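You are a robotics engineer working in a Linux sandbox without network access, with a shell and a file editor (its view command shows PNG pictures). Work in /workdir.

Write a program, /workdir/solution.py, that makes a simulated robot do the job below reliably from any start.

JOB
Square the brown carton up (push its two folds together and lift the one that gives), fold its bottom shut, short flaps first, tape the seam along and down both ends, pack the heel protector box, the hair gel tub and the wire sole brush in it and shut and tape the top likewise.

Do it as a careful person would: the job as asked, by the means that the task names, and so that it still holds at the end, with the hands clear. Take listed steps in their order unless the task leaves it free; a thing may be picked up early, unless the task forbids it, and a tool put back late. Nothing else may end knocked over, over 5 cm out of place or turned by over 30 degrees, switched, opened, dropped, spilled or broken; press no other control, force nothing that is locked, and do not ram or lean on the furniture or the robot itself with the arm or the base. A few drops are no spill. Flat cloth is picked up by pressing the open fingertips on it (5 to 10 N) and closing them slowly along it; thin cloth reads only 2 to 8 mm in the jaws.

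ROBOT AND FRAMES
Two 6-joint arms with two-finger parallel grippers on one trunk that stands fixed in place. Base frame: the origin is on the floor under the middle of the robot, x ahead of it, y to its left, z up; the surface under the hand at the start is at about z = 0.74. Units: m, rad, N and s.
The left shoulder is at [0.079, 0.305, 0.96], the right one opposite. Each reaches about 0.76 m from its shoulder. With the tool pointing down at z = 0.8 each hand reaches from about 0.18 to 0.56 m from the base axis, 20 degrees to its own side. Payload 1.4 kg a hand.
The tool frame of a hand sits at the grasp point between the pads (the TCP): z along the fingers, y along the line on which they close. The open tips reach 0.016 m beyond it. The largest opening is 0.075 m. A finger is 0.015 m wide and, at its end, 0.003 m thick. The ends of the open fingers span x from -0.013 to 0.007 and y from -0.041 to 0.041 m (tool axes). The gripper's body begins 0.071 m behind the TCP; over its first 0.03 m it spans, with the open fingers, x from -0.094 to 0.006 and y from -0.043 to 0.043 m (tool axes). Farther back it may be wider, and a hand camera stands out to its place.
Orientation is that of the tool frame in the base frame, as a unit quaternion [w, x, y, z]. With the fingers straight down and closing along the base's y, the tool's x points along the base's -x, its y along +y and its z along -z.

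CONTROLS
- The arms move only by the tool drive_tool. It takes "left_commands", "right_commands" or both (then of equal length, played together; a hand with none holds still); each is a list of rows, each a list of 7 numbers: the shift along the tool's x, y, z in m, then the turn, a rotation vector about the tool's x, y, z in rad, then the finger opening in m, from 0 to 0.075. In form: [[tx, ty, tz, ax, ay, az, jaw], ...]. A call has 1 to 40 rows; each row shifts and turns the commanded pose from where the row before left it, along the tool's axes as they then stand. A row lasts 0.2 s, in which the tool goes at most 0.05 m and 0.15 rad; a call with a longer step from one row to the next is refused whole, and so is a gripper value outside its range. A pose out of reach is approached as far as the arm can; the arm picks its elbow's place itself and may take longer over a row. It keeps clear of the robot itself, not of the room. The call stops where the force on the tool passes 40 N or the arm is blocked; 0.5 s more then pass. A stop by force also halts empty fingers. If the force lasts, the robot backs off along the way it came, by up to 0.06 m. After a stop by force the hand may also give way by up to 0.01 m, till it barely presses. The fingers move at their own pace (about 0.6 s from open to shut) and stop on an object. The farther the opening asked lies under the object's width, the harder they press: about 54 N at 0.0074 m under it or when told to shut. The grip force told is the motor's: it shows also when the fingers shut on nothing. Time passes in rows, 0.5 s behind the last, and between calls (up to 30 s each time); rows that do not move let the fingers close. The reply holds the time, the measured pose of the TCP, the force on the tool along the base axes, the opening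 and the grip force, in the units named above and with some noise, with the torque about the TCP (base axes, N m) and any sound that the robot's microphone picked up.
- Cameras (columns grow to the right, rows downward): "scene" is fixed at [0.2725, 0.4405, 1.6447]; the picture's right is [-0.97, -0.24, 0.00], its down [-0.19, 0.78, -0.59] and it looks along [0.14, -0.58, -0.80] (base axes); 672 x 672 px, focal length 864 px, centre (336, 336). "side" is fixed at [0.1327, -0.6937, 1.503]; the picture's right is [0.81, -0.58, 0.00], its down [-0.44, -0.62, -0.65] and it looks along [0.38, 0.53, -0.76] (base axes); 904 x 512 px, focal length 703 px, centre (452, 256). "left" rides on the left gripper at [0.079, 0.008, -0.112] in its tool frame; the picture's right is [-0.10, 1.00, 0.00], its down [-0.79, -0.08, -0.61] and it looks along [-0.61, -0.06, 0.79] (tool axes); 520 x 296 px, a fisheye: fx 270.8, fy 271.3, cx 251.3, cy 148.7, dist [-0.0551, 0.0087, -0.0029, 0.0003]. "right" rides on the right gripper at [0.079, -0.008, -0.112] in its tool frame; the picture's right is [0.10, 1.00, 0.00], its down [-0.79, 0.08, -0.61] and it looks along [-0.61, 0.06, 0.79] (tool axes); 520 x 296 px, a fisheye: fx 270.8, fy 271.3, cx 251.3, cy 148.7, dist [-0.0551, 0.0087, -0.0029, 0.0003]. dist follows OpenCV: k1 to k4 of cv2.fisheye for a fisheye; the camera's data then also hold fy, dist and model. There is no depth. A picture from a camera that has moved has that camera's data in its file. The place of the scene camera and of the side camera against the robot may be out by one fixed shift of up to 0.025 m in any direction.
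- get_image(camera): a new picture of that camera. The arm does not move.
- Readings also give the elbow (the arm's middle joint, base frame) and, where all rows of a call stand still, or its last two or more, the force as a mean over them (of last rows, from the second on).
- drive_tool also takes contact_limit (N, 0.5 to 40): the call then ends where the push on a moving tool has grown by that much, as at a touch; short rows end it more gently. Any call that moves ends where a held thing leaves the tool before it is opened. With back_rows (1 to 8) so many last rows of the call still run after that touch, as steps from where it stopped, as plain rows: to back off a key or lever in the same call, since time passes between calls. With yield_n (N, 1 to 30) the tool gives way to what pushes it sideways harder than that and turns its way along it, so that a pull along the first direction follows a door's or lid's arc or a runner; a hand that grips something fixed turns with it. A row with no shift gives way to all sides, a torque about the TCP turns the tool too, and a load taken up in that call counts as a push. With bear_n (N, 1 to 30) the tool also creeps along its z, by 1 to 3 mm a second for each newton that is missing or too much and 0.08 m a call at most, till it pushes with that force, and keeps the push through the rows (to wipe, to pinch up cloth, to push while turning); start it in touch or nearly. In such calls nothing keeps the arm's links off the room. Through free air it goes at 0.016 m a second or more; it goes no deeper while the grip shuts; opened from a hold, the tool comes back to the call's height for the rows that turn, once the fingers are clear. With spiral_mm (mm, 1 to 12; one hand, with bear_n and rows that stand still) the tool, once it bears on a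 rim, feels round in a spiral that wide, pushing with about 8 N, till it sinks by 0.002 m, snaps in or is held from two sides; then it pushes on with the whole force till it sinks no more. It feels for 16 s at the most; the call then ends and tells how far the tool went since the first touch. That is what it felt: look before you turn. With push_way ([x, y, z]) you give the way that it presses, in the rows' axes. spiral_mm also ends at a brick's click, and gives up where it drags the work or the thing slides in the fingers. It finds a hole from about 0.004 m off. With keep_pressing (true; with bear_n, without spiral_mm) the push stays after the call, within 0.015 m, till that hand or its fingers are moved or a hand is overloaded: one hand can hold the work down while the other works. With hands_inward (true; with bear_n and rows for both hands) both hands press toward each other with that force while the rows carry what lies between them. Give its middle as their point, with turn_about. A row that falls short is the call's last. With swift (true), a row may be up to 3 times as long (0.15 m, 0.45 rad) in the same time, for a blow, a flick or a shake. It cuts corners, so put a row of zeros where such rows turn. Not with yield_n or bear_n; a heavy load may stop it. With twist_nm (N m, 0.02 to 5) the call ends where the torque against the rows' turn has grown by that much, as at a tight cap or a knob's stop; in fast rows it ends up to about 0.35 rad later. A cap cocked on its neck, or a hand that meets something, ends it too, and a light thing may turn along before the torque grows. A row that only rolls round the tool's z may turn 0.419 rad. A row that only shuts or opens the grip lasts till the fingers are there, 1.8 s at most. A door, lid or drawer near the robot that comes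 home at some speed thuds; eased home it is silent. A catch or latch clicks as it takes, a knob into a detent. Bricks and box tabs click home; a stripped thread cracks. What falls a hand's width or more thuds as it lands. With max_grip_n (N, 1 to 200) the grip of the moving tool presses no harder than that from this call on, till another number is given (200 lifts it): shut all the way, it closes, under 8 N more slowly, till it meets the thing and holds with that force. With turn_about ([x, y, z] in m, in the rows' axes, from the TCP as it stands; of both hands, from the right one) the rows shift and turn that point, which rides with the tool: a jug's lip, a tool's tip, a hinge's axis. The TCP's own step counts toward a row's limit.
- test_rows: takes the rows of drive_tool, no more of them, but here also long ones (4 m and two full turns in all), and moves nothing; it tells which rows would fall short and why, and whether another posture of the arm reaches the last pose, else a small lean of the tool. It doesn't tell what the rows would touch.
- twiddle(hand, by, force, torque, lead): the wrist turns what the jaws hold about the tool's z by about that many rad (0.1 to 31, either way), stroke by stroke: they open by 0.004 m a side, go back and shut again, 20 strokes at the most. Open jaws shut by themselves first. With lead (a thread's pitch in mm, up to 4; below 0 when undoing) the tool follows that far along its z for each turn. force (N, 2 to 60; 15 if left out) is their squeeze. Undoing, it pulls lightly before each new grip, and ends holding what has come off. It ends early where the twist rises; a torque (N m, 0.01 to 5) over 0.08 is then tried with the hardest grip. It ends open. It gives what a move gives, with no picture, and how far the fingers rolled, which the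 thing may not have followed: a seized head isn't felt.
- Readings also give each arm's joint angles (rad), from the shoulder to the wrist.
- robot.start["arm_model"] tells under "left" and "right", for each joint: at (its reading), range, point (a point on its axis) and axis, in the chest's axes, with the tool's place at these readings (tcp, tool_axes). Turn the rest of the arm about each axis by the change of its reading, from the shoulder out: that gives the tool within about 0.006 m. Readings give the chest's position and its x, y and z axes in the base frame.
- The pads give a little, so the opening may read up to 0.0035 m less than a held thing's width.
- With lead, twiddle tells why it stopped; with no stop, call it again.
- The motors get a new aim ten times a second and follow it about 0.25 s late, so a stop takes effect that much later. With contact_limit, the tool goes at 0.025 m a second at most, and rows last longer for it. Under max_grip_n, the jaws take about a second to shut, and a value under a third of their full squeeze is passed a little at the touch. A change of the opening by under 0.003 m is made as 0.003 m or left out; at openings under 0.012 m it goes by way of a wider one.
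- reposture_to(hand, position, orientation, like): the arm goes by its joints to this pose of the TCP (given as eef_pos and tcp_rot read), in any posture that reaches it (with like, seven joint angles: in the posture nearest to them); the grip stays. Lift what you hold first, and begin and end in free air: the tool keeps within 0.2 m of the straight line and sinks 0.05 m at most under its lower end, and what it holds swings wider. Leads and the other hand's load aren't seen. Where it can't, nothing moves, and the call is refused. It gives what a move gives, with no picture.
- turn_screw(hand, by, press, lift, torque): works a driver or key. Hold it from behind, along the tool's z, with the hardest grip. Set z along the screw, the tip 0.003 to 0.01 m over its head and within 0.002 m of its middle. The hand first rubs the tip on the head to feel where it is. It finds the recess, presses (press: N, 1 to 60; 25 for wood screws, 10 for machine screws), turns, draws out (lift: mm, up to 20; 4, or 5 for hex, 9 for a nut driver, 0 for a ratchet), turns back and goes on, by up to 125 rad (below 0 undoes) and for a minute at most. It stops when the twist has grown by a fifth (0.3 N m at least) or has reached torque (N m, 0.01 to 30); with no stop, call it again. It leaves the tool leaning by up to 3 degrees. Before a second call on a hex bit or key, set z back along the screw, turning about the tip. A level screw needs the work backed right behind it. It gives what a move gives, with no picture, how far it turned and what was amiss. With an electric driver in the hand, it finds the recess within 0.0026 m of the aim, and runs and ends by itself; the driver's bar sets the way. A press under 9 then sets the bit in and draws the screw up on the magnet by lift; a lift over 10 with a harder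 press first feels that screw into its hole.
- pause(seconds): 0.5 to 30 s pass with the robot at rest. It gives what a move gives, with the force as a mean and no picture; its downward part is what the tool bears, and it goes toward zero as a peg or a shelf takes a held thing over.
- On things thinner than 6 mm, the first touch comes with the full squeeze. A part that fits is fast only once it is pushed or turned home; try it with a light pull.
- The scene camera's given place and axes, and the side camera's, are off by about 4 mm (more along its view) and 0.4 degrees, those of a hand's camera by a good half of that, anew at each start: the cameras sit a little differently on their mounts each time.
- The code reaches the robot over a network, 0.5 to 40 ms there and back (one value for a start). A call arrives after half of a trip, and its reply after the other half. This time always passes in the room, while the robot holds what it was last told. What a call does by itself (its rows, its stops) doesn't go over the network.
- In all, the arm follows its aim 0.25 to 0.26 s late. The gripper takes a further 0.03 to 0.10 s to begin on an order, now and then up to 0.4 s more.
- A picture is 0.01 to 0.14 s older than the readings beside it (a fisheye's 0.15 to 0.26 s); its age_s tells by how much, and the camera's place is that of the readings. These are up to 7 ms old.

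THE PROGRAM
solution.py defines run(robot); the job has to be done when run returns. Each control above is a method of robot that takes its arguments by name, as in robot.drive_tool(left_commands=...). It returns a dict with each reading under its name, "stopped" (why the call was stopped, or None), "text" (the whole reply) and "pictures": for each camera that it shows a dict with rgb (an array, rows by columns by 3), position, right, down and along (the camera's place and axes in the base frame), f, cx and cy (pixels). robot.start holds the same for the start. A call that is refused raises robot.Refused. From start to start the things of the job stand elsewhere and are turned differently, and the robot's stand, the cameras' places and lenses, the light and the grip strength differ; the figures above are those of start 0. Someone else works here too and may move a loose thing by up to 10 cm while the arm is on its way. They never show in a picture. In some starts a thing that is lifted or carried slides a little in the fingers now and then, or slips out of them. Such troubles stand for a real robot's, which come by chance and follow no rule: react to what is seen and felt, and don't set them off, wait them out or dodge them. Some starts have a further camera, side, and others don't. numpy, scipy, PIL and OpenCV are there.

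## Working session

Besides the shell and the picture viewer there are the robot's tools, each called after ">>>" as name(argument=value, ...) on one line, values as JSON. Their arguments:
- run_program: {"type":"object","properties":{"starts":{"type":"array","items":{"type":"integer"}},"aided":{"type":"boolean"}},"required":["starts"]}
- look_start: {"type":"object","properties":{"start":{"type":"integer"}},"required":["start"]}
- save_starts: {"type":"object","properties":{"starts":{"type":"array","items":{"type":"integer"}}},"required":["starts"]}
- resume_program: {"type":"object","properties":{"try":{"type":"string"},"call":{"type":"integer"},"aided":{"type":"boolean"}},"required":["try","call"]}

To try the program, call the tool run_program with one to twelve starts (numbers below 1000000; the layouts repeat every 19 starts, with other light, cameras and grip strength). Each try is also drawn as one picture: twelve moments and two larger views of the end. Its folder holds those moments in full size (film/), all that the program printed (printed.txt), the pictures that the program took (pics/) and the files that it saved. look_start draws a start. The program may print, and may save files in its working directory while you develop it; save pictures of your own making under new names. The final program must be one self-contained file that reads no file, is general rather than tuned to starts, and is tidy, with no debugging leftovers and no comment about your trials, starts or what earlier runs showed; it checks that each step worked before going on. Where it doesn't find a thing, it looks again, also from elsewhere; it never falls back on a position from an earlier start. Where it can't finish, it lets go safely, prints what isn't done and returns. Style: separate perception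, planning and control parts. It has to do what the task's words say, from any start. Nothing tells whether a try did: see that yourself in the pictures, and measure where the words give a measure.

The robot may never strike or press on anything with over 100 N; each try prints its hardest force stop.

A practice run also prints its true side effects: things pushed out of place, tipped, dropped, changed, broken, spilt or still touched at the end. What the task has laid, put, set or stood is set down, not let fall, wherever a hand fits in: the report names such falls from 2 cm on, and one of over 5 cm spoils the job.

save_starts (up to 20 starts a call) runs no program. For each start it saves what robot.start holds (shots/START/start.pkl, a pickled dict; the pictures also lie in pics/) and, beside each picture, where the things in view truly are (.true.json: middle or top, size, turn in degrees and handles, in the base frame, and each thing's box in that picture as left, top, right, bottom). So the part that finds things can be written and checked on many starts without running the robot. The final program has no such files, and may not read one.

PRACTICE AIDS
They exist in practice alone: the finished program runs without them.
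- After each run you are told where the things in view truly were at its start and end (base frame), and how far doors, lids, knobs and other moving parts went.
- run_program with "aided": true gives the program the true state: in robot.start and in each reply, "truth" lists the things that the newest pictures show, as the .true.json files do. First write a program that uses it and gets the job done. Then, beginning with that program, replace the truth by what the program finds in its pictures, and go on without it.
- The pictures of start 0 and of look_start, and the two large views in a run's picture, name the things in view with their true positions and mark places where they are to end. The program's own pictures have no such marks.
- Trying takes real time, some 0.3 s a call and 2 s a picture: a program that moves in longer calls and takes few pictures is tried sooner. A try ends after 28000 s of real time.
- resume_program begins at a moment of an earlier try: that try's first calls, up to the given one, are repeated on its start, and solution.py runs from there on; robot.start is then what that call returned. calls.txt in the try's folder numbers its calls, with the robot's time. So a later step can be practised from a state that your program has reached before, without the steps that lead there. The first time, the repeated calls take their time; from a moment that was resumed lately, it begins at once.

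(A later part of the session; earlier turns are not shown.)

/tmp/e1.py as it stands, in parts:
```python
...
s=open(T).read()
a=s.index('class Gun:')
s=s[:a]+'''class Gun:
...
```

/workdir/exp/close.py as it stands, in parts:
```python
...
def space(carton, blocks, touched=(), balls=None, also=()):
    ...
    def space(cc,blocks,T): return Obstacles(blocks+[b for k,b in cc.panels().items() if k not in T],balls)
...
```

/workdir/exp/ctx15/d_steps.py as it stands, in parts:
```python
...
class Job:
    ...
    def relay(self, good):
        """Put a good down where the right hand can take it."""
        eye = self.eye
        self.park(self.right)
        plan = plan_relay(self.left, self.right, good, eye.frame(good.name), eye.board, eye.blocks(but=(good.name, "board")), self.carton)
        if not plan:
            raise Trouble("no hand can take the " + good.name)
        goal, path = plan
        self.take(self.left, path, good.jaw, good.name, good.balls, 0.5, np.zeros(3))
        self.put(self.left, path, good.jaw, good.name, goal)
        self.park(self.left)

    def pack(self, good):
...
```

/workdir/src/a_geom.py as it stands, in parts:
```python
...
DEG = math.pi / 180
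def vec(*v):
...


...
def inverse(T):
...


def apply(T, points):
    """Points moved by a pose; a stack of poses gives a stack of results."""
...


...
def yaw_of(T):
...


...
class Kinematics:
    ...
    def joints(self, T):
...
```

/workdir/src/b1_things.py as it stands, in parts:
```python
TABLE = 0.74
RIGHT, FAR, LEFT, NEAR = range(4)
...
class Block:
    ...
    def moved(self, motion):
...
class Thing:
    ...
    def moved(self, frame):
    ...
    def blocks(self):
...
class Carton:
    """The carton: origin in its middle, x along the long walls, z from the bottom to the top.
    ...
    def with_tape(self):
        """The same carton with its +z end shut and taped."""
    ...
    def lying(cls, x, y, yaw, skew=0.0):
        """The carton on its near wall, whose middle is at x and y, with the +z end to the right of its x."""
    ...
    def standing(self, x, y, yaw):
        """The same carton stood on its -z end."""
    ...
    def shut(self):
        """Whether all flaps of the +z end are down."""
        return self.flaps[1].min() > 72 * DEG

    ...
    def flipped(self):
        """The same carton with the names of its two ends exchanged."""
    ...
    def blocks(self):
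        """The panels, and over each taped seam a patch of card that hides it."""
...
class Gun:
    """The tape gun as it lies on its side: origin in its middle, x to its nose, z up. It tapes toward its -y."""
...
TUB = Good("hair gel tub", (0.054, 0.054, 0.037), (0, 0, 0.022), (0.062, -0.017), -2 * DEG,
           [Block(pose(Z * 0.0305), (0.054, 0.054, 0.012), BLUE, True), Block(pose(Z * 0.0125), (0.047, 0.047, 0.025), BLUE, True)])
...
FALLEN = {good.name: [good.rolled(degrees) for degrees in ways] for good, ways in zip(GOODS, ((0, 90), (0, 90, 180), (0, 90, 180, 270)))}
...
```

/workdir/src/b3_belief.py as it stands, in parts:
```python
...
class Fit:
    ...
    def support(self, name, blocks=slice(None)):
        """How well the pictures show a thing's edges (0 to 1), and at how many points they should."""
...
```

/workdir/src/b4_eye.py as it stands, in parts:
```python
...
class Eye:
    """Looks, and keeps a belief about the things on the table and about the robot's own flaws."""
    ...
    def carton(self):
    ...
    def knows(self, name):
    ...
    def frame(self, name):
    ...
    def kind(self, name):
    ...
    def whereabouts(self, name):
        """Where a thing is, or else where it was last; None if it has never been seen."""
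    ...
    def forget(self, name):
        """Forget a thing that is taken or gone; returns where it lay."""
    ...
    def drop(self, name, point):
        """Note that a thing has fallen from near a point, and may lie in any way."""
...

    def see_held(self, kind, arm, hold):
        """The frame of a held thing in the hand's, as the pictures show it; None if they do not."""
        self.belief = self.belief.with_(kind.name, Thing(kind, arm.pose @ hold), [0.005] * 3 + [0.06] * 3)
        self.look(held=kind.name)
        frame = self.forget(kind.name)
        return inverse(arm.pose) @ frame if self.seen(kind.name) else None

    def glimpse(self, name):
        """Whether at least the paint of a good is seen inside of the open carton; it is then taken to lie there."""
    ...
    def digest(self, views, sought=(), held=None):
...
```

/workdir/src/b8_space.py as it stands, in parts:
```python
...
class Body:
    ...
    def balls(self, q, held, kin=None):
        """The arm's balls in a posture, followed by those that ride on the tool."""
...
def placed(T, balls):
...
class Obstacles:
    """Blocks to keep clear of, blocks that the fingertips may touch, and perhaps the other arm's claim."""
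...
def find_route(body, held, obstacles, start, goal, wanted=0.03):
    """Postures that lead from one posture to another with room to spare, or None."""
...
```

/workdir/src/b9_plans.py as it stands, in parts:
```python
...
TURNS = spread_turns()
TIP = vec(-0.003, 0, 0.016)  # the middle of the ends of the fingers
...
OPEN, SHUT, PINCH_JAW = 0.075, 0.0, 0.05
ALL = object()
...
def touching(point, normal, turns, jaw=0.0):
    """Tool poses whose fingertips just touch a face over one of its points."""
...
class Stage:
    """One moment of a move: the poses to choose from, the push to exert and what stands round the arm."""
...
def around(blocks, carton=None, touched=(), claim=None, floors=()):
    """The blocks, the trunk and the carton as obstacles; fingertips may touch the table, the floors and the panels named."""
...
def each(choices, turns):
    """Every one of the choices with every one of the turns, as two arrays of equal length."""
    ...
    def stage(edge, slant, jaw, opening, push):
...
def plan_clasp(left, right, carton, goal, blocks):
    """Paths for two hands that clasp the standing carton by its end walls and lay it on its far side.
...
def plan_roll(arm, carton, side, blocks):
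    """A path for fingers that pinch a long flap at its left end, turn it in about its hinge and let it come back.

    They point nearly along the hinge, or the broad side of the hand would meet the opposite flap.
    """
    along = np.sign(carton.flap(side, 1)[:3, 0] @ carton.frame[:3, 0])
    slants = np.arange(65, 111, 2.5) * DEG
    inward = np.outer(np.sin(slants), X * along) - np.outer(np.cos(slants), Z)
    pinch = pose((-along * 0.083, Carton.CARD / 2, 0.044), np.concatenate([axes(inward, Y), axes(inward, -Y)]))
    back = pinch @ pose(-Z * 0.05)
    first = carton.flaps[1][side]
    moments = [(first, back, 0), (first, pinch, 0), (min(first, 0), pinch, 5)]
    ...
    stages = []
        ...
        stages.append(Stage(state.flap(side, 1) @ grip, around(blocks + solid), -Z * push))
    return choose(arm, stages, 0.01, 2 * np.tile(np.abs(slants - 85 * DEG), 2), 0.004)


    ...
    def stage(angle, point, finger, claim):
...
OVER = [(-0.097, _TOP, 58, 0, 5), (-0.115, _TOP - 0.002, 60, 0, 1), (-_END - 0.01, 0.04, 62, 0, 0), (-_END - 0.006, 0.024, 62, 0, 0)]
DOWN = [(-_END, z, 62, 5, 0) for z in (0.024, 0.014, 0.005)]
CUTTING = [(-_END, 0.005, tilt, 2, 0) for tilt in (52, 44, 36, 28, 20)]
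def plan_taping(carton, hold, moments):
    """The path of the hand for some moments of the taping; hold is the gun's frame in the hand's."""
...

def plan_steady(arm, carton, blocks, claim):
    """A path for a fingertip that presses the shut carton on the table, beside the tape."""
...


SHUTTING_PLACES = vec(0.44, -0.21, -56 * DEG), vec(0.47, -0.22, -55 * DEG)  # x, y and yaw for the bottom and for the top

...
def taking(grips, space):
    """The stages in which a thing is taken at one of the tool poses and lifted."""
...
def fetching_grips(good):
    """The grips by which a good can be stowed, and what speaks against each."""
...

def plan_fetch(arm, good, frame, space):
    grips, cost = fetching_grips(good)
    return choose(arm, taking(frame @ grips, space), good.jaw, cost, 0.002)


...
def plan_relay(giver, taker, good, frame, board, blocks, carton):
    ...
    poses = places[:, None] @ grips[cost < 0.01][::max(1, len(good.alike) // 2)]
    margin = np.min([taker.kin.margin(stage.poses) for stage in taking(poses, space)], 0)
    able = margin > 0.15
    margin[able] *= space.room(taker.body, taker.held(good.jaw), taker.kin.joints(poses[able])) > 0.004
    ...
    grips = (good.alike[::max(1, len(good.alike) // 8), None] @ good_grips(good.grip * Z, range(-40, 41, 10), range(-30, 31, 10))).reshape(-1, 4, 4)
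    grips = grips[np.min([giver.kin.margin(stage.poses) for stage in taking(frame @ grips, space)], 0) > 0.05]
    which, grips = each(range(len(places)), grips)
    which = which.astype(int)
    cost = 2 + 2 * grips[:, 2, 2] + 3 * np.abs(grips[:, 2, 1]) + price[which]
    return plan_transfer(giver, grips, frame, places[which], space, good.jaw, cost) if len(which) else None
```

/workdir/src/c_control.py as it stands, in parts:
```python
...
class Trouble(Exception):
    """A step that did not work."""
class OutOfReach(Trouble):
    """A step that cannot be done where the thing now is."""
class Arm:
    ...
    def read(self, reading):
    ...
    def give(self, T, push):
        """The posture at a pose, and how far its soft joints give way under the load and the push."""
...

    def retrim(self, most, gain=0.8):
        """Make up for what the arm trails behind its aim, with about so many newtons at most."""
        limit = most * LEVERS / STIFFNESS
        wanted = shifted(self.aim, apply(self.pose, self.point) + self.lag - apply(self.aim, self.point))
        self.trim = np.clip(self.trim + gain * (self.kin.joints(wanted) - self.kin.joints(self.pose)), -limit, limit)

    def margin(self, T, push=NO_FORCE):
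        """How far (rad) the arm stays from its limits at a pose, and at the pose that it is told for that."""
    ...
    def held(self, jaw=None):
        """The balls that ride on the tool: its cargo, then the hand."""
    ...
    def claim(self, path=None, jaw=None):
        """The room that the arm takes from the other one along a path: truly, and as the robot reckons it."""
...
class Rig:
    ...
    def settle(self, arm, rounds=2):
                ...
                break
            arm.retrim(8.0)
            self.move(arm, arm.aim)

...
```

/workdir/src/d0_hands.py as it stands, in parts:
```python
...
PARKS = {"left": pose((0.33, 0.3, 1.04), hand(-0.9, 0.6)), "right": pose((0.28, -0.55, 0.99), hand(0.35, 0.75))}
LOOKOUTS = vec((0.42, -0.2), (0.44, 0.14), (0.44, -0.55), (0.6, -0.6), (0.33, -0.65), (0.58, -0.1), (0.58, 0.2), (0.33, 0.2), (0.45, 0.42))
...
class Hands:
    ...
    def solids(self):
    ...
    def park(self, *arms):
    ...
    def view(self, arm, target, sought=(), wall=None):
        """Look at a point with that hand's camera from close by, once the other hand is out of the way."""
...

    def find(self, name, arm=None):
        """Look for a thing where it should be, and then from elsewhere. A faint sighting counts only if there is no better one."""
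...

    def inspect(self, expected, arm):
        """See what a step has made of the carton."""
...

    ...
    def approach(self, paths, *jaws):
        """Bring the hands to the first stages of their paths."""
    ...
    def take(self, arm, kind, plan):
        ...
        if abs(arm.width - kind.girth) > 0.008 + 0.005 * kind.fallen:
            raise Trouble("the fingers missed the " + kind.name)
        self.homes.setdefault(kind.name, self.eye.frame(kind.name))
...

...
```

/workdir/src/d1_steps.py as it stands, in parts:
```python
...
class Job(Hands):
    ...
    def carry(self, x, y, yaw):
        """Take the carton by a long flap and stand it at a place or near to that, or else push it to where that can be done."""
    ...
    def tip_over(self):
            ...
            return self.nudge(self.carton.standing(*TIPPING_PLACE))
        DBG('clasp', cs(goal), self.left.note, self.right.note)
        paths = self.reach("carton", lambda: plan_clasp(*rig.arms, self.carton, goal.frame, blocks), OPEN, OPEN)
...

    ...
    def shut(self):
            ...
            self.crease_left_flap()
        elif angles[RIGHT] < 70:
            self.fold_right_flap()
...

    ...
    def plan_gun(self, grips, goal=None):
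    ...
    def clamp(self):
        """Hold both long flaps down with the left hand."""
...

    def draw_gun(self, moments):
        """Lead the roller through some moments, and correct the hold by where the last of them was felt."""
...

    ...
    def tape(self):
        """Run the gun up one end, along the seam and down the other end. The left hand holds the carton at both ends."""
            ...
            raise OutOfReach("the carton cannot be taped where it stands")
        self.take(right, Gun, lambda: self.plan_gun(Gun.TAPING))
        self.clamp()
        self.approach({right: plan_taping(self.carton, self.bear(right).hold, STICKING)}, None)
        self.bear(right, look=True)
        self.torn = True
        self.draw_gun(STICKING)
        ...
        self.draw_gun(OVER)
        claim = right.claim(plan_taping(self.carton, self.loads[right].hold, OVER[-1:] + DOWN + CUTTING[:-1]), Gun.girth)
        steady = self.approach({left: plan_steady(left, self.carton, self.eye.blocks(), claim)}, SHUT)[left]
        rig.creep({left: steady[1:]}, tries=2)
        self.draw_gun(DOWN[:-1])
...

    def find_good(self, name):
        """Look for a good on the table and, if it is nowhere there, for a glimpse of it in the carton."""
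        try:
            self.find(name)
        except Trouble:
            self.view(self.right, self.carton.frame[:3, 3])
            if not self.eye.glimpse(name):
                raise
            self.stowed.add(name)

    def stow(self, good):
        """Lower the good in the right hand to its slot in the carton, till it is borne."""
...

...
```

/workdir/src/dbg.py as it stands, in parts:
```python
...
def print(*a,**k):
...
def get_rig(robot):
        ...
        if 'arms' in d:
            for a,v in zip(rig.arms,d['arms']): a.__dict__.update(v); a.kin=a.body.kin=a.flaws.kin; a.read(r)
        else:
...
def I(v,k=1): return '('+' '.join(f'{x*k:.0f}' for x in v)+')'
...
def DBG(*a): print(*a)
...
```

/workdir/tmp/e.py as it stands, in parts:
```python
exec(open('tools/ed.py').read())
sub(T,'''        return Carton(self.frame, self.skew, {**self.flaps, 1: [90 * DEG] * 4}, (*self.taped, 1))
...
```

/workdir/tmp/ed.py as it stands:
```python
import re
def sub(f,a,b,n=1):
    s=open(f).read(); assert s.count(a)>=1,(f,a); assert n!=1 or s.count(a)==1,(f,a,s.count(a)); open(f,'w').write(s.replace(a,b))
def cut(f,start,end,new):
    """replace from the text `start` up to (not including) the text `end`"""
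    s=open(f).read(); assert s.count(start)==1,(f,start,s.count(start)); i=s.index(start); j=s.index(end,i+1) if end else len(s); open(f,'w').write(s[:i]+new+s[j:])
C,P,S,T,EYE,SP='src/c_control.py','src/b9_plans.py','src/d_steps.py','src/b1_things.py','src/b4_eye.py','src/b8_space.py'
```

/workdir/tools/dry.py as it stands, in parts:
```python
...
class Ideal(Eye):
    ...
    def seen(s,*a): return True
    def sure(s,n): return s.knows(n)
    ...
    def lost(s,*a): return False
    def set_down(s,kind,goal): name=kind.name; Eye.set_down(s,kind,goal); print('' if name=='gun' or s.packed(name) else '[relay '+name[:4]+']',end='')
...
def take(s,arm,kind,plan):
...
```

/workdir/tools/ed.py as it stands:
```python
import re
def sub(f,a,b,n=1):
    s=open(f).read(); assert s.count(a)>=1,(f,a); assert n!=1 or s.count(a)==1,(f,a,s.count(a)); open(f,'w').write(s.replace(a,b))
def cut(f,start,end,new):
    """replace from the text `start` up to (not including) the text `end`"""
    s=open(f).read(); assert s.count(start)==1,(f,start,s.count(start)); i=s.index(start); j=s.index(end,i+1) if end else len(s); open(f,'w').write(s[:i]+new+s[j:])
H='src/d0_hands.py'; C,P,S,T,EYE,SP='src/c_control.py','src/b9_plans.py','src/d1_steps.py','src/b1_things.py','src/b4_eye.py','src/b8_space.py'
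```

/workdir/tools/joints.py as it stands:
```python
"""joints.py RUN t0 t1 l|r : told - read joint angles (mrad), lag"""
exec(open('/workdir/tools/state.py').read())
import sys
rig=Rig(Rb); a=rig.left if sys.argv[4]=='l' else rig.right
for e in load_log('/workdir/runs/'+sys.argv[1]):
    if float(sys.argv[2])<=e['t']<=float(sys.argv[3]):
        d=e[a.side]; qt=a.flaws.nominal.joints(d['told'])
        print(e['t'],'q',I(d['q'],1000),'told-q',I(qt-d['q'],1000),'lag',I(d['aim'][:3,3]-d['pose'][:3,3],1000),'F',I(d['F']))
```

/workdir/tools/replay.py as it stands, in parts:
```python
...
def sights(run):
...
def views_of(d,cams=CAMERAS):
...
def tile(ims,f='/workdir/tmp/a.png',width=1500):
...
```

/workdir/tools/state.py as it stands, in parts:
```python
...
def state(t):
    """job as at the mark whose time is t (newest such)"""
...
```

```bash
cd /workdir && grep -n "^RIGHT\|NEAR, \|FAR, " src/b1_things.py | head -3; cat > tmp/t.py <<'E'
exec(open('/workdir/tools/state.py').read())
_c=choose
def choose(arm,stages,jaw,cost=0.0,least=0.0):
    m=np.array([arm.margin(s.poses,s.push) for s in stages])
    for i in range(0,len(m[0]),1):
        q=np.array([arm.kin.joints(s.poses[i]) for s in stages]); st=m[:,i].argmin()
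        room=[s.space.room(arm.body,arm.held(jaw),*arm.give(s.poses[i],s.push)) for s in stages]
        if m[:,i].min()>-0.1: print(i,round(m[:,i].min(),2),st,'q',I(q[st]/DEG),'room',I(room,1000),I(arm.body.balls(q[7],arm.held(jaw))[9],1000))
    return _c(arm,stages,jaw,cost,least)
j=state(274.4); L,R=j.rig.arms
print(bool(plan_roll(L,j.carton,FAR,j.eye.blocks())))
E
python3 tmp/t.py; python3 tools/joints.py 112_start51 276 292 l;  python3 tools/seg.py 112_start51 276 292 l
```

```text
4:RIGHT, FAR, LEFT, NEAR = range(4)
83:        return Carton(self.frame, self.skew, self.flaps, set(self.taped) - {1}).folded(dict.fromkeys((NEAR, FAR), SPRUNG))
139:        flaps = {end: self.flaps[-end][[RIGHT, NEAR, LEFT, FAR]] for end in (-1, 1)}
0 0.32 7 q (69 46 114 -69 132 -70) room (89 67 67 45 26 1 0 -23 -0 11 39) (126 -5 903 46)
1 0.29 7 q (68 46 116 -71 129 -71) room (89 66 66 45 26 4 3 -23 3 12 41) (126 2 903 46)
2 0.26 7 q (67 45 117 -73 126 -71) room (89 65 65 46 27 6 5 -24 5 14 43) (127 8 902 46)
3 0.23 7 q (67 45 119 -75 123 -71) room (88 65 65 47 28 9 6 -24 6 15 45) (128 15 902 46)
4 0.2 7 q (66 45 120 -77 120 -72) room (88 64 64 47 29 12 9 -25 8 17 47) (130 20 901 46)
5 0.17 7 q (65 45 122 -78 117 -72) room (83 63 63 48 30 14 6 -26 6 19 50) (131 26 900 46)
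6 0.14 7 q (64 45 123 -80 113 -72) room (73 63 63 49 32 16 3 -26 3 21 47) (133 31 900 46)
7 0.12 7 q (63 44 124 -81 110 -72) room (64 60 60 50 33 19 0 -27 -0 24 41) (135 36 899 46)
8 0.09 7 q (62 44 125 -83 106 -73) room (54 51 51 45 35 18 -3 -27 -3 26 34) (138 41 899 46)
9 0.07 7 q (61 44 126 -84 103 -73) room (45 43 43 37 28 13 -6 -28 -7 20 27) (140 45 898 46)
10 0.05 7 q (60 45 127 -85 99 -73) room (35 34 34 29 21 8 -9 -29 -10 14 20) (143 49 897 46)
11 0.02 10 q (55 29 141 -87 93 -33) room (26 25 25 21 14 3 -12 -30 -13 8 13) (146 53 896 46)
12 -0.06 10 q (54 32 142 -91 90 -33) room (17 17 17 13 7 -3 -16 -31 -16 2 6) (150 56 895 46)
False
277.0 q (782 312 2389 -1143 1454 237) told-q (-11 -2 5 8 -11 -3) lag (2 4 -3) F (-1 2 3)
277.8 q (771 311 2400 -1143 1447 236) told-q (-9 -2 -2 15 -13 -6) lag (1 -1 1) F (1 0 1)
280.6 q (780 454 2190 -1075 1452 236) told-q (3 4 -8 12 4 -4) lag (-1 -5 1) F (-3 5 2)
281.5 q (780 454 2190 -1070 1450 236) told-q (3 4 -8 7 6 -4) lag (-1 -5 1) F (-1 1 0)
282.4 q (784 457 2192 -1070 1452 241) told-q (-0 34 17 132 4 -11) lag (1 -4 4) F (1 -1 6)
288.4 q (1000 539 2204 -1203 1752 -574) told-q (-1 -8 1 14 -15 8) lag (-1 -1 1) F (0 0 -0)
289.3 q (1002 541 2204 -1203 1749 -572) told-q (-3 -10 1 14 -12 6) lag (-1 -1 1) F (-0 -0 -1)
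290.6 q (1016 414 2421 -1281 1758 -571) told-q (3 -14 4 4 -1 6) lag (-2 -0 3) F (2 -2 -1)
277.0 (420 -82 954) z(60 -80 -7) lag(2 4 -4) F(-1 2 3) 0.0358  
277.8 (420 -77 950) z(60 -80 -8) lag(1 -1 1) F(1 0 1) 0.0358  
280.6 (452 -113 946) z(60 -80 -8) lag(-1 -5 1) F(-3 5 2) 0.0358  
281.5 (452 -113 945) z(60 -80 -9) lag(-1 -5 2) F(-1 1 0) 0.0026  
282.4 (450 -114 942) z(59 -80 -9) lag(1 -4 4) F(1 -1 6) 0.0026  
288.4 (425 -138 935) z(66 -75 -6) lag(-1 -1 1) F(0 0 -0) 0.0026  
289.3 (424 -138 935) z(66 -75 -6) lag(-1 -1 1) F(-0 -0 -1) 0.0154  
290.6 (393 -101 936) z(65 -75 -7) lag(-2 -0 3) F(2 -2 -1) 0.0154  
```

```bash
cd /workdir && sed -i 's/a.__dict__.update(v); a.kin=a.body.kin=a.flaws.kin;/a.__dict__.update(v); a.body=Body(a.flaws.nominal); a.kin=a.body.kin=a.flaws.kin;/' tools/state.py src/dbg.py && grep -c "a.body=Body" tools/state.py src/dbg.py; python3 tmp/steady.py; sed -i 's/state(274.4)/state(250.5)/' tmp/t.py; python3 tmp/t.py;  sed -i 's/state(250.5)/state(259.7)/' tmp/t.py; python3 tmp/t.py; cat > tmp/t2.py <<'E'
exec(open('/workdir/tools/state.py').read())
j=state(431.7); L,R=j.rig.arms; c=j.carton; blocks=j.eye.blocks()
goal=c.moved(Carton.lying(0.44,-0.22,-100*DEG).flipped().frame)
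p=plan_clasp(L,R,c,goal.frame,blocks)
R.aim=p[R][0][0]; held=L.held(OPEN); ob=Obstacles(j.solids(),R.claim())
for st in (L.aim,PARKS['left']):
    ends=L.kin.joints(np.array([st,p[L][0][0]])); t0=time.time()
    print([round(float(ob.room(L.body,held,q)),4) for q in ends],find_route(L.body,held,ob,*ends) is not None,round(time.time()-t0,1))
E
python3 tmp/t2.py
```

```text
tools/state.py:1
src/dbg.py:1
473 -212 -65
   0.035 ['11(-3 -9 -2) 17', '10(-3 -9 -2) 16', '-6(-2 -10 -2) 1', '-20(-0 -10 -2) -14', '-33(-2 -10 -2) -26']
   0.05 ['23(-3 -9 -2) 29', '15(-1 -9 -3) 21', '0(-0 -9 -5) 6', '-16(-2 -10 -2) -8', '-31(-0 -10 -2) -24']
466 -199 -58
   0.035 ['12(-3 -9 -3) 18', '19(-3 -9 -3) 25', '19(-1 -9 -3) 25', '13(-1 -9 -3) 19', '-5(1 -9 -3) 1']
   0.05 ['24(-2 -10 -2) 30', '28(-1 -9 -3) 34', '27(-1 -9 -3) 33', '15(1 -9 -3) 21', '-0(1 -9 -3) 6']
470 -220 -55
   0.035 ['13(-3 -9 -2) 19', '20(-3 -9 -3) 26', '21(-1 -9 -3) 29', '15(-1 -9 -3) 21', '4(1 -9 -3) 10']
   0.05 ['25(-3 -9 -2) 31', '31(-3 -9 -3) 38', '29(-0 -9 -5) 35', '24(1 -9 -3) 30', '10(2 -10 -2) 16']
440 -210 -56
   0.035 ['13(-3 -9 -2) 19', '21(-4 -9 -3) 27', '24(-2 -9 -5) 30', '21(-1 -9 -3) 28', '11(-0 -10 -2) 17']
   0.05 ['25(-3 -9 -2) 31', '32(-3 -9 -3) 38', '32(-2 -9 -5) 38', '27(-1 -9 -3) 39', '21(1 -9 -3) 27']
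440 -210 -62
   0.035 ['12(-3 -9 -2) 18', '19(-3 -9 -3) 25', '16(-1 -9 -3) 22', '8(-1 -9 -3) 14', '-9(-1 -9 -3) -3']
   0.05 ['24(-3 -9 -3) 30', '28(-3 -9 -3) 35', '26(-1 -9 -3) 33', '14(-1 -9 -3) 20', '-4(1 -9 -3) 2']
0 0.32 7 q (70 45 116 -70 135 -70) room (89 78 78 52 26 1 0 -9 0 11 39) (200 -26 931 46)
1 0.28 7 q (69 45 117 -72 132 -70) room (88 78 78 52 26 4 3 -5 3 12 41) (201 -19 930 46)
2 0.25 7 q (69 45 119 -74 129 -71) room (88 77 77 52 27 6 5 -2 5 14 43) (202 -12 928 46)
3 0.22 7 q (68 44 120 -76 126 -71) room (88 77 77 52 28 9 7 1 6 15 45) (203 -5 926 46)
4 0.19 7 q (67 44 122 -77 123 -72) room (88 77 77 52 29 12 9 3 9 17 47) (205 2 924 46)
5 0.16 7 q (66 44 123 -79 119 -72) room (88 77 77 52 30 14 11 2 11 19 49) (207 8 923 46)
6 0.13 7 q (66 44 125 -81 116 -72) room (88 77 77 53 32 17 14 2 14 21 52) (209 14 921 46)
7 0.1 7 q (65 44 126 -82 113 -72) room (88 77 77 53 33 19 16 1 16 24 54) (211 21 919 46)
8 0.08 7 q (64 44 127 -84 109 -72) room (88 77 77 53 35 21 19 2 19 26 55) (214 27 918 46)
9 0.05 7 q (63 44 128 -85 106 -73) room (86 76 76 54 36 24 22 2 22 28 52) (217 32 916 46)
10 0.03 7 q (62 44 128 -86 102 -73) room (78 74 74 54 37 26 24 3 24 30 43) (220 38 915 46)
11 0.0 10 q (57 28 144 -88 96 -33) room (66 69 69 55 38 29 23 4 22 32 35) (223 43 913 46)
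12 -0.08 10 q (56 31 144 -92 93 -33) room (55 65 65 55 39 32 21 6 21 34 27) (227 48 911 46)
False
0 0.42 7 q (66 47 113 -64 129 -78) room (87 77 77 52 26 1 0 -9 -0 10 38) (200 -28 931 46)
1 0.39 7 q (65 47 115 -66 126 -78) room (87 76 76 52 26 3 3 -5 3 12 41) (200 -21 929 46)
2 0.35 7 q (65 46 116 -68 123 -79) room (87 76 76 52 27 6 5 -2 5 13 43) (201 -14 928 46)
3 0.32 7 q (64 46 118 -69 120 -79) room (87 76 76 52 28 9 7 1 6 15 45) (203 -7 926 46)
4 0.29 7 q (63 46 119 -71 117 -79) room (87 76 76 52 29 11 9 2 8 17 47) (204 -0 924 46)
5 0.26 7 q (63 46 121 -73 113 -80) room (87 76 76 52 30 14 11 2 11 19 49) (206 6 923 46)
6 0.24 7 q (62 45 122 -74 110 -80) room (87 76 76 52 31 17 14 1 13 21 51) (208 13 921 46)
7 0.21 7 q (61 45 123 -76 107 -80) room (87 76 76 53 33 19 16 1 16 23 53) (210 19 920 46)
8 0.19 7 q (60 45 124 -77 103 -80) room (87 75 75 53 34 21 19 1 19 26 55) (213 25 918 46)
9 0.16 7 q (59 45 125 -79 100 -80) room (84 75 75 53 35 23 22 1 22 28 52) (216 30 916 46)
10 0.14 7 q (58 45 126 -80 96 -80) room (77 70 70 54 37 26 24 2 23 30 43) (219 36 915 46)
11 0.11 10 q (53 30 141 -82 90 -41) room (65 66 66 54 38 29 22 4 21 32 35) (222 41 913 46)
12 0.03 10 q (52 32 141 -86 87 -40) room (54 62 62 55 39 31 20 5 20 33 26) (225 46 912 46)
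13 -0.05 10 q (51 35 141 -91 84 -40) room (43 58 58 53 40 33 20 7 19 35 19) (229 51 910 46)
False
[0.123, 0.0183] False 1.8
[0.1325, 0.0183] True 0.5
```

```bash
cd /workdir && python3 - <<'E'
exec(open('tools/ed.py').read())
# settle evenly
sub(C,'''    def retrim(self, most, gain=0.8):
        """Make up for what the arm trails behind its aim, with about so many newtons at most."""''','''    def retrim(self, most, gain=0.8, evenly=False):
        """Make up for what the arm trails behind its aim, with about so many newtons at most: in each joint, or evenly in all."""''')
sub(C,'''        self.trim = np.clip(self.trim + gain * (self.kin.joints(wanted) - self.kin.joints(self.pose)), -limit, limit)
''','''        trim = self.trim + gain * (self.kin.joints(wanted) - self.kin.joints(self.pose))
        self.trim = trim / max(1, np.abs(trim / limit).max()) if evenly else np.clip(trim, -limit, limit)
''')
sub(C,'arm.retrim(8.0)','arm.retrim(10.0, evenly=True)')
# elbow
sub(P,'''def plan_fetch(arm, good, frame, space):
    grips, cost = fetching_grips(good)
    return choose(arm, taking(frame @ grips, space), good.jaw, cost, 0.002)
''','''def leeway(arm, stages):
    """How far (rad) the arm stays from its limits, and from so straight an elbow that it would follow its aim badly."""
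    return np.min([np.minimum(arm.kin.margin(s.poses), arm.kin.joints(s.poses)[..., 2] - 0.72) for s in stages], 0)


def plan_fetch(arm, good, frame, space):
    grips, cost = fetching_grips(good)
    stages = taking(frame @ grips, space)
    return choose(arm, stages, good.jaw, np.where(leeway(arm, stages) > 0.05, cost, np.inf), 0.002)
''')
sub(P,'''    margin = np.min([taker.kin.margin(stage.poses) for stage in taking(poses, space)], 0)
''','''    margin = leeway(taker, taking(poses, space))
''')
sub(P,'''    grips = grips[np.min([giver.kin.margin(stage.poses) for stage in taking(frame @ grips, space)], 0) > 0.05]
''','''    grips = grips[np.min([giver.kin.margin(stage.poses) for stage in taking(frame @ grips, space)], 0) > 0.05]
''')
sub(P,'''    cost = 2 + 2 * grips[:, 2, 2] + 3 * np.abs(grips[:, 2, 1]) + price[which]
''','''    cost = 2 + 2 * grips[:, 2, 2] + 3 * np.abs(grips[:, 2, 1]) + price[which] - 3 * np.minimum(leeway(giver, taking(frame @ grips, space)), 0)
''')
# roll, steady
sub(P,'2 * np.tile(np.abs(slants - 85 * DEG), 2), 0.004)','2 * np.tile(np.abs(slants - 85 * DEG), 2))')
cut(P,'def plan_steady','SHUTTING_PLACES =','''def plan_steady(arm, carton, blocks, claim, least):
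    """A path for a fingertip that reaches in from the left and presses the shut carton on the table, beside the tape."""
    spots = [(x, y, Carton.HINGE[1] + Carton.CARD) for x in (-0.075, -0.052, -0.03, 0) for y in (0.035, 0.045)]
    spot, turns = each(spots, TURNS[(TURNS[:, 1, 2] < -0.6) & (TURNS[:, 2, 2] < -0.1)])
    space = around(blocks, carton, ALL, claim)
    stages = [Stage(touching(apply(carton.frame, spot) + Z * h, Z, turns), space, -Z * push) for h, push in ((0.03, 0), (0, 0), (0, 13))]
    return choose(arm, stages, SHUT, 1.5 * (1 + turns[:, 2, 2]) + 12 * np.abs(spot[:, 0] + 0.015) + 60 * (spot[:, 1] - 0.035), least)


''')
sub(S,'''        self.take(right, Gun, lambda: self.plan_gun(Gun.TAPING))
        self.clamp()
''','''        self.take(right, Gun, lambda: self.plan_gun(Gun.TAPING))
        if not self.plan_steady(0.008):
            raise OutOfReach("the left hand has no room beside the gun")
        self.clamp()
''')
sub(S,'''        claim = right.claim(plan_taping(self.carton, self.loads[right].hold, OVER[-1:] + DOWN + CUTTING[:-1]), Gun.girth)
        steady = self.approach({left: plan_steady(left, self.carton, self.eye.blocks(), claim)}, SHUT)[left]
''','''        steady = self.approach({left: self.plan_steady(-0.004)}, SHUT)[left]
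''')
sub(S,'''    def draw_gun(self, moments):''','''    def plan_steady(self, least):
        path = plan_taping(self.carton, self.loads[self.right].hold, OVER[-1:] + DOWN + CUTTING[:-1])
        return plan_steady(self.left, self.carton.with_tape(), self.eye.blocks(), self.right.claim(path, Gun.girth), least)

    def draw_gun(self, moments):''')
sub(T,'''        return self.flaps[1].min() > 72 * DEG''','''        return self.flaps[1][[NEAR, FAR]].min() > 72 * DEG and self.flaps[1].min() > 55 * DEG''')
sub(S,"elif angles[RIGHT] < 70:","elif angles[RIGHT] < 62:")
sub(S,'''        DBG('clasp',''','''        self.park(self.left)
        DBG('clasp',''')
# knocked over
sub(EYE,'''    def see_held(self''','''    def upset(self, name):
        """Note that a thing may have been knocked over where it lies."""
        self.kinds[name] = FALLEN[name]
        self.set_down(FALLEN[name][0], self.frame(name))

    def see_held(self''')
sub(H,'''            raise Trouble("the fingers missed the " + kind.name)''','''            self.eye.upset(kind.name)
            raise Trouble("the fingers missed the " + kind.name)''')
cut(H,'    def find(self, name, arm=None):','    def inspect(','''    def search(self, name, arm=None):
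        """Look for a thing where it should be, and then from elsewhere. Returns whether it is clearly seen."""
        eye, spots = self.eye, [vec(*spot, TABLE) for spot in LOOKOUTS]
        first = eye.whereabouts(name)
        if first is not None:
            spots = [first] + sorted(spots, key=lambda spot: math.dist(spot, first))
        for spot in spots:
            self.view(arm or (self.left if spot[1] > -0.05 else self.right), spot, [name])
            if eye.seen(name) and eye.sure(name):
                return True
            if eye.lost(name) and name != "carton":
                eye.drop(name, eye.forget(name)[:3, 3])
            arm = None
        return False

    def find(self, name, arm=None):
        """Search for a thing. Except for the carton, a faint sighting will do if there is no better one."""
        if not self.search(name, arm) and (name == "carton" or not self.eye.knows(name)):
            raise Trouble("the %s is not found" % name)

''')
cut(S,'    def find_good(self','    def stow(self','''    def find_good(self, name):
        """Look for a good on the table and, if it was last by the carton and is not clearly seen, for a glimpse of it in there."""
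        by_carton = math.dist(self.eye.whereabouts(name)[:2], self.carton.frame[:2, 3]) < 0.17
        if not self.search(name) and by_carton:
            self.view(self.right, self.carton.frame[:3, 3])
            if self.eye.glimpse(name):
                self.stowed.add(name)

''')
E
cat > tmp/t.py <<'E'
exec(open('/workdir/tools/replay.py').read().split("if __name__=='__main__':\n    L=")[0])
j=state(1084.3); L,R=j.rig.arms
hold=inverse(Gun.TAPING[0]); R.carry(placed(hold,Gun.balls),Gun.weight,apply(hold,Gun.heavy_at)); R.jaw=R.width=0.022
for sealed,x,y,yaw in ((1,473,-212,-65),(1,486,-236,-64),(1,466,-199,-58),(1,470,-220,-55),(0,440,-210,-56),(0,440,-210,-66),(0,430,-205,-50),(1,470,-220,-45)):
    c=(j.carton if sealed else Carton(np.eye(4))).standing(x/1000,y/1000,yaw*DEG).with_tape(); t0=time.time()
    claim=R.claim(plan_taping(c,hold,OVER[-1:]+DOWN+CUTTING[:-1]),Gun.girth)
    p=plan_steady(L,c,j.eye.blocks(),claim,0.008); print(x,y,yaw,p and (L.note,I(apply(inverse(c.frame),apply(p[1][0],TIP)),1000),I(p[1][0][:3,2],100)),round(time.time()-t0,1))
S=sights('112_start60')
for t in (634,641):
    d=min(S,key=lambda d:abs(d['t']-t)); eye=Eye.__new__(Eye); eye.belief=d['prior']; eye.last_seen=d['last_seen']; eye.hints={}; eye.proofs=d['proofs']; eye.kinds=d['kinds']
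    eye.upset(TUB.name); eye.digest(views_of(d),d['sought']); print(t,eye.kind(TUB.name).size,I(eye.frame(TUB.name)[:3,3],1000),yaw_of(eye.frame(TUB.name))/DEG,eye.fit.support(TUB.name))
E
python3 tmp/t.py & (timeout 250 python3 -u tools/dry.py 3 22 26 44 | cut -c1-200); wait
```

```text
473 -212 -65 None 3.7
486 -236 -64 None 4.0
466 -199 -58 ((0.46, 0.0161, 0.0241), '(-30 35 59)', '(-9 -95 -31)') 3.2
470 -220 -55 ((0.48, 0.0179, 0.0254), '(-30 35 59)', '(-9 -95 -31)') 3.3
440 -210 -56 ((0.49, 0.0173, 0.0231), '(-30 35 59)', '(-9 -95 -31)') 3.5
440 -210 -66 None 3.8
430 -205 -50 ((0.52, 0.0235, 0.0305), '(0 35 58)', '(-0 -89 -45)') 3.3
470 -220 -45 ((0.32, 0.0184, 0.0295), '(-30 35 57)', '(4 -81 -59)') 3.6
634 [0.054 0.037 0.054] (372 128 747) -49.06610564420476 (np.float64(0.5373713018495966), 133)
641 [0.054 0.037 0.054] (372 128 747) -47.845301425164855 (np.float64(0.5413705318086547), 114)
3 (0 0 0) (0 0 0) [relay heel][] 376 calls 639 s; cpu 52 
22 (-2 3 -4) (3 -0 -2) [relay heel][] 376 calls 631 s; cpu 41 
26 (5 3 -1) (-3 2 2) [relay heel][relay wire][] 388 calls 647 s; cpu 43 
44 (4 2 1) (-2 1 -4) [relay heel][] 376 calls 630 s; cpu 43 
```

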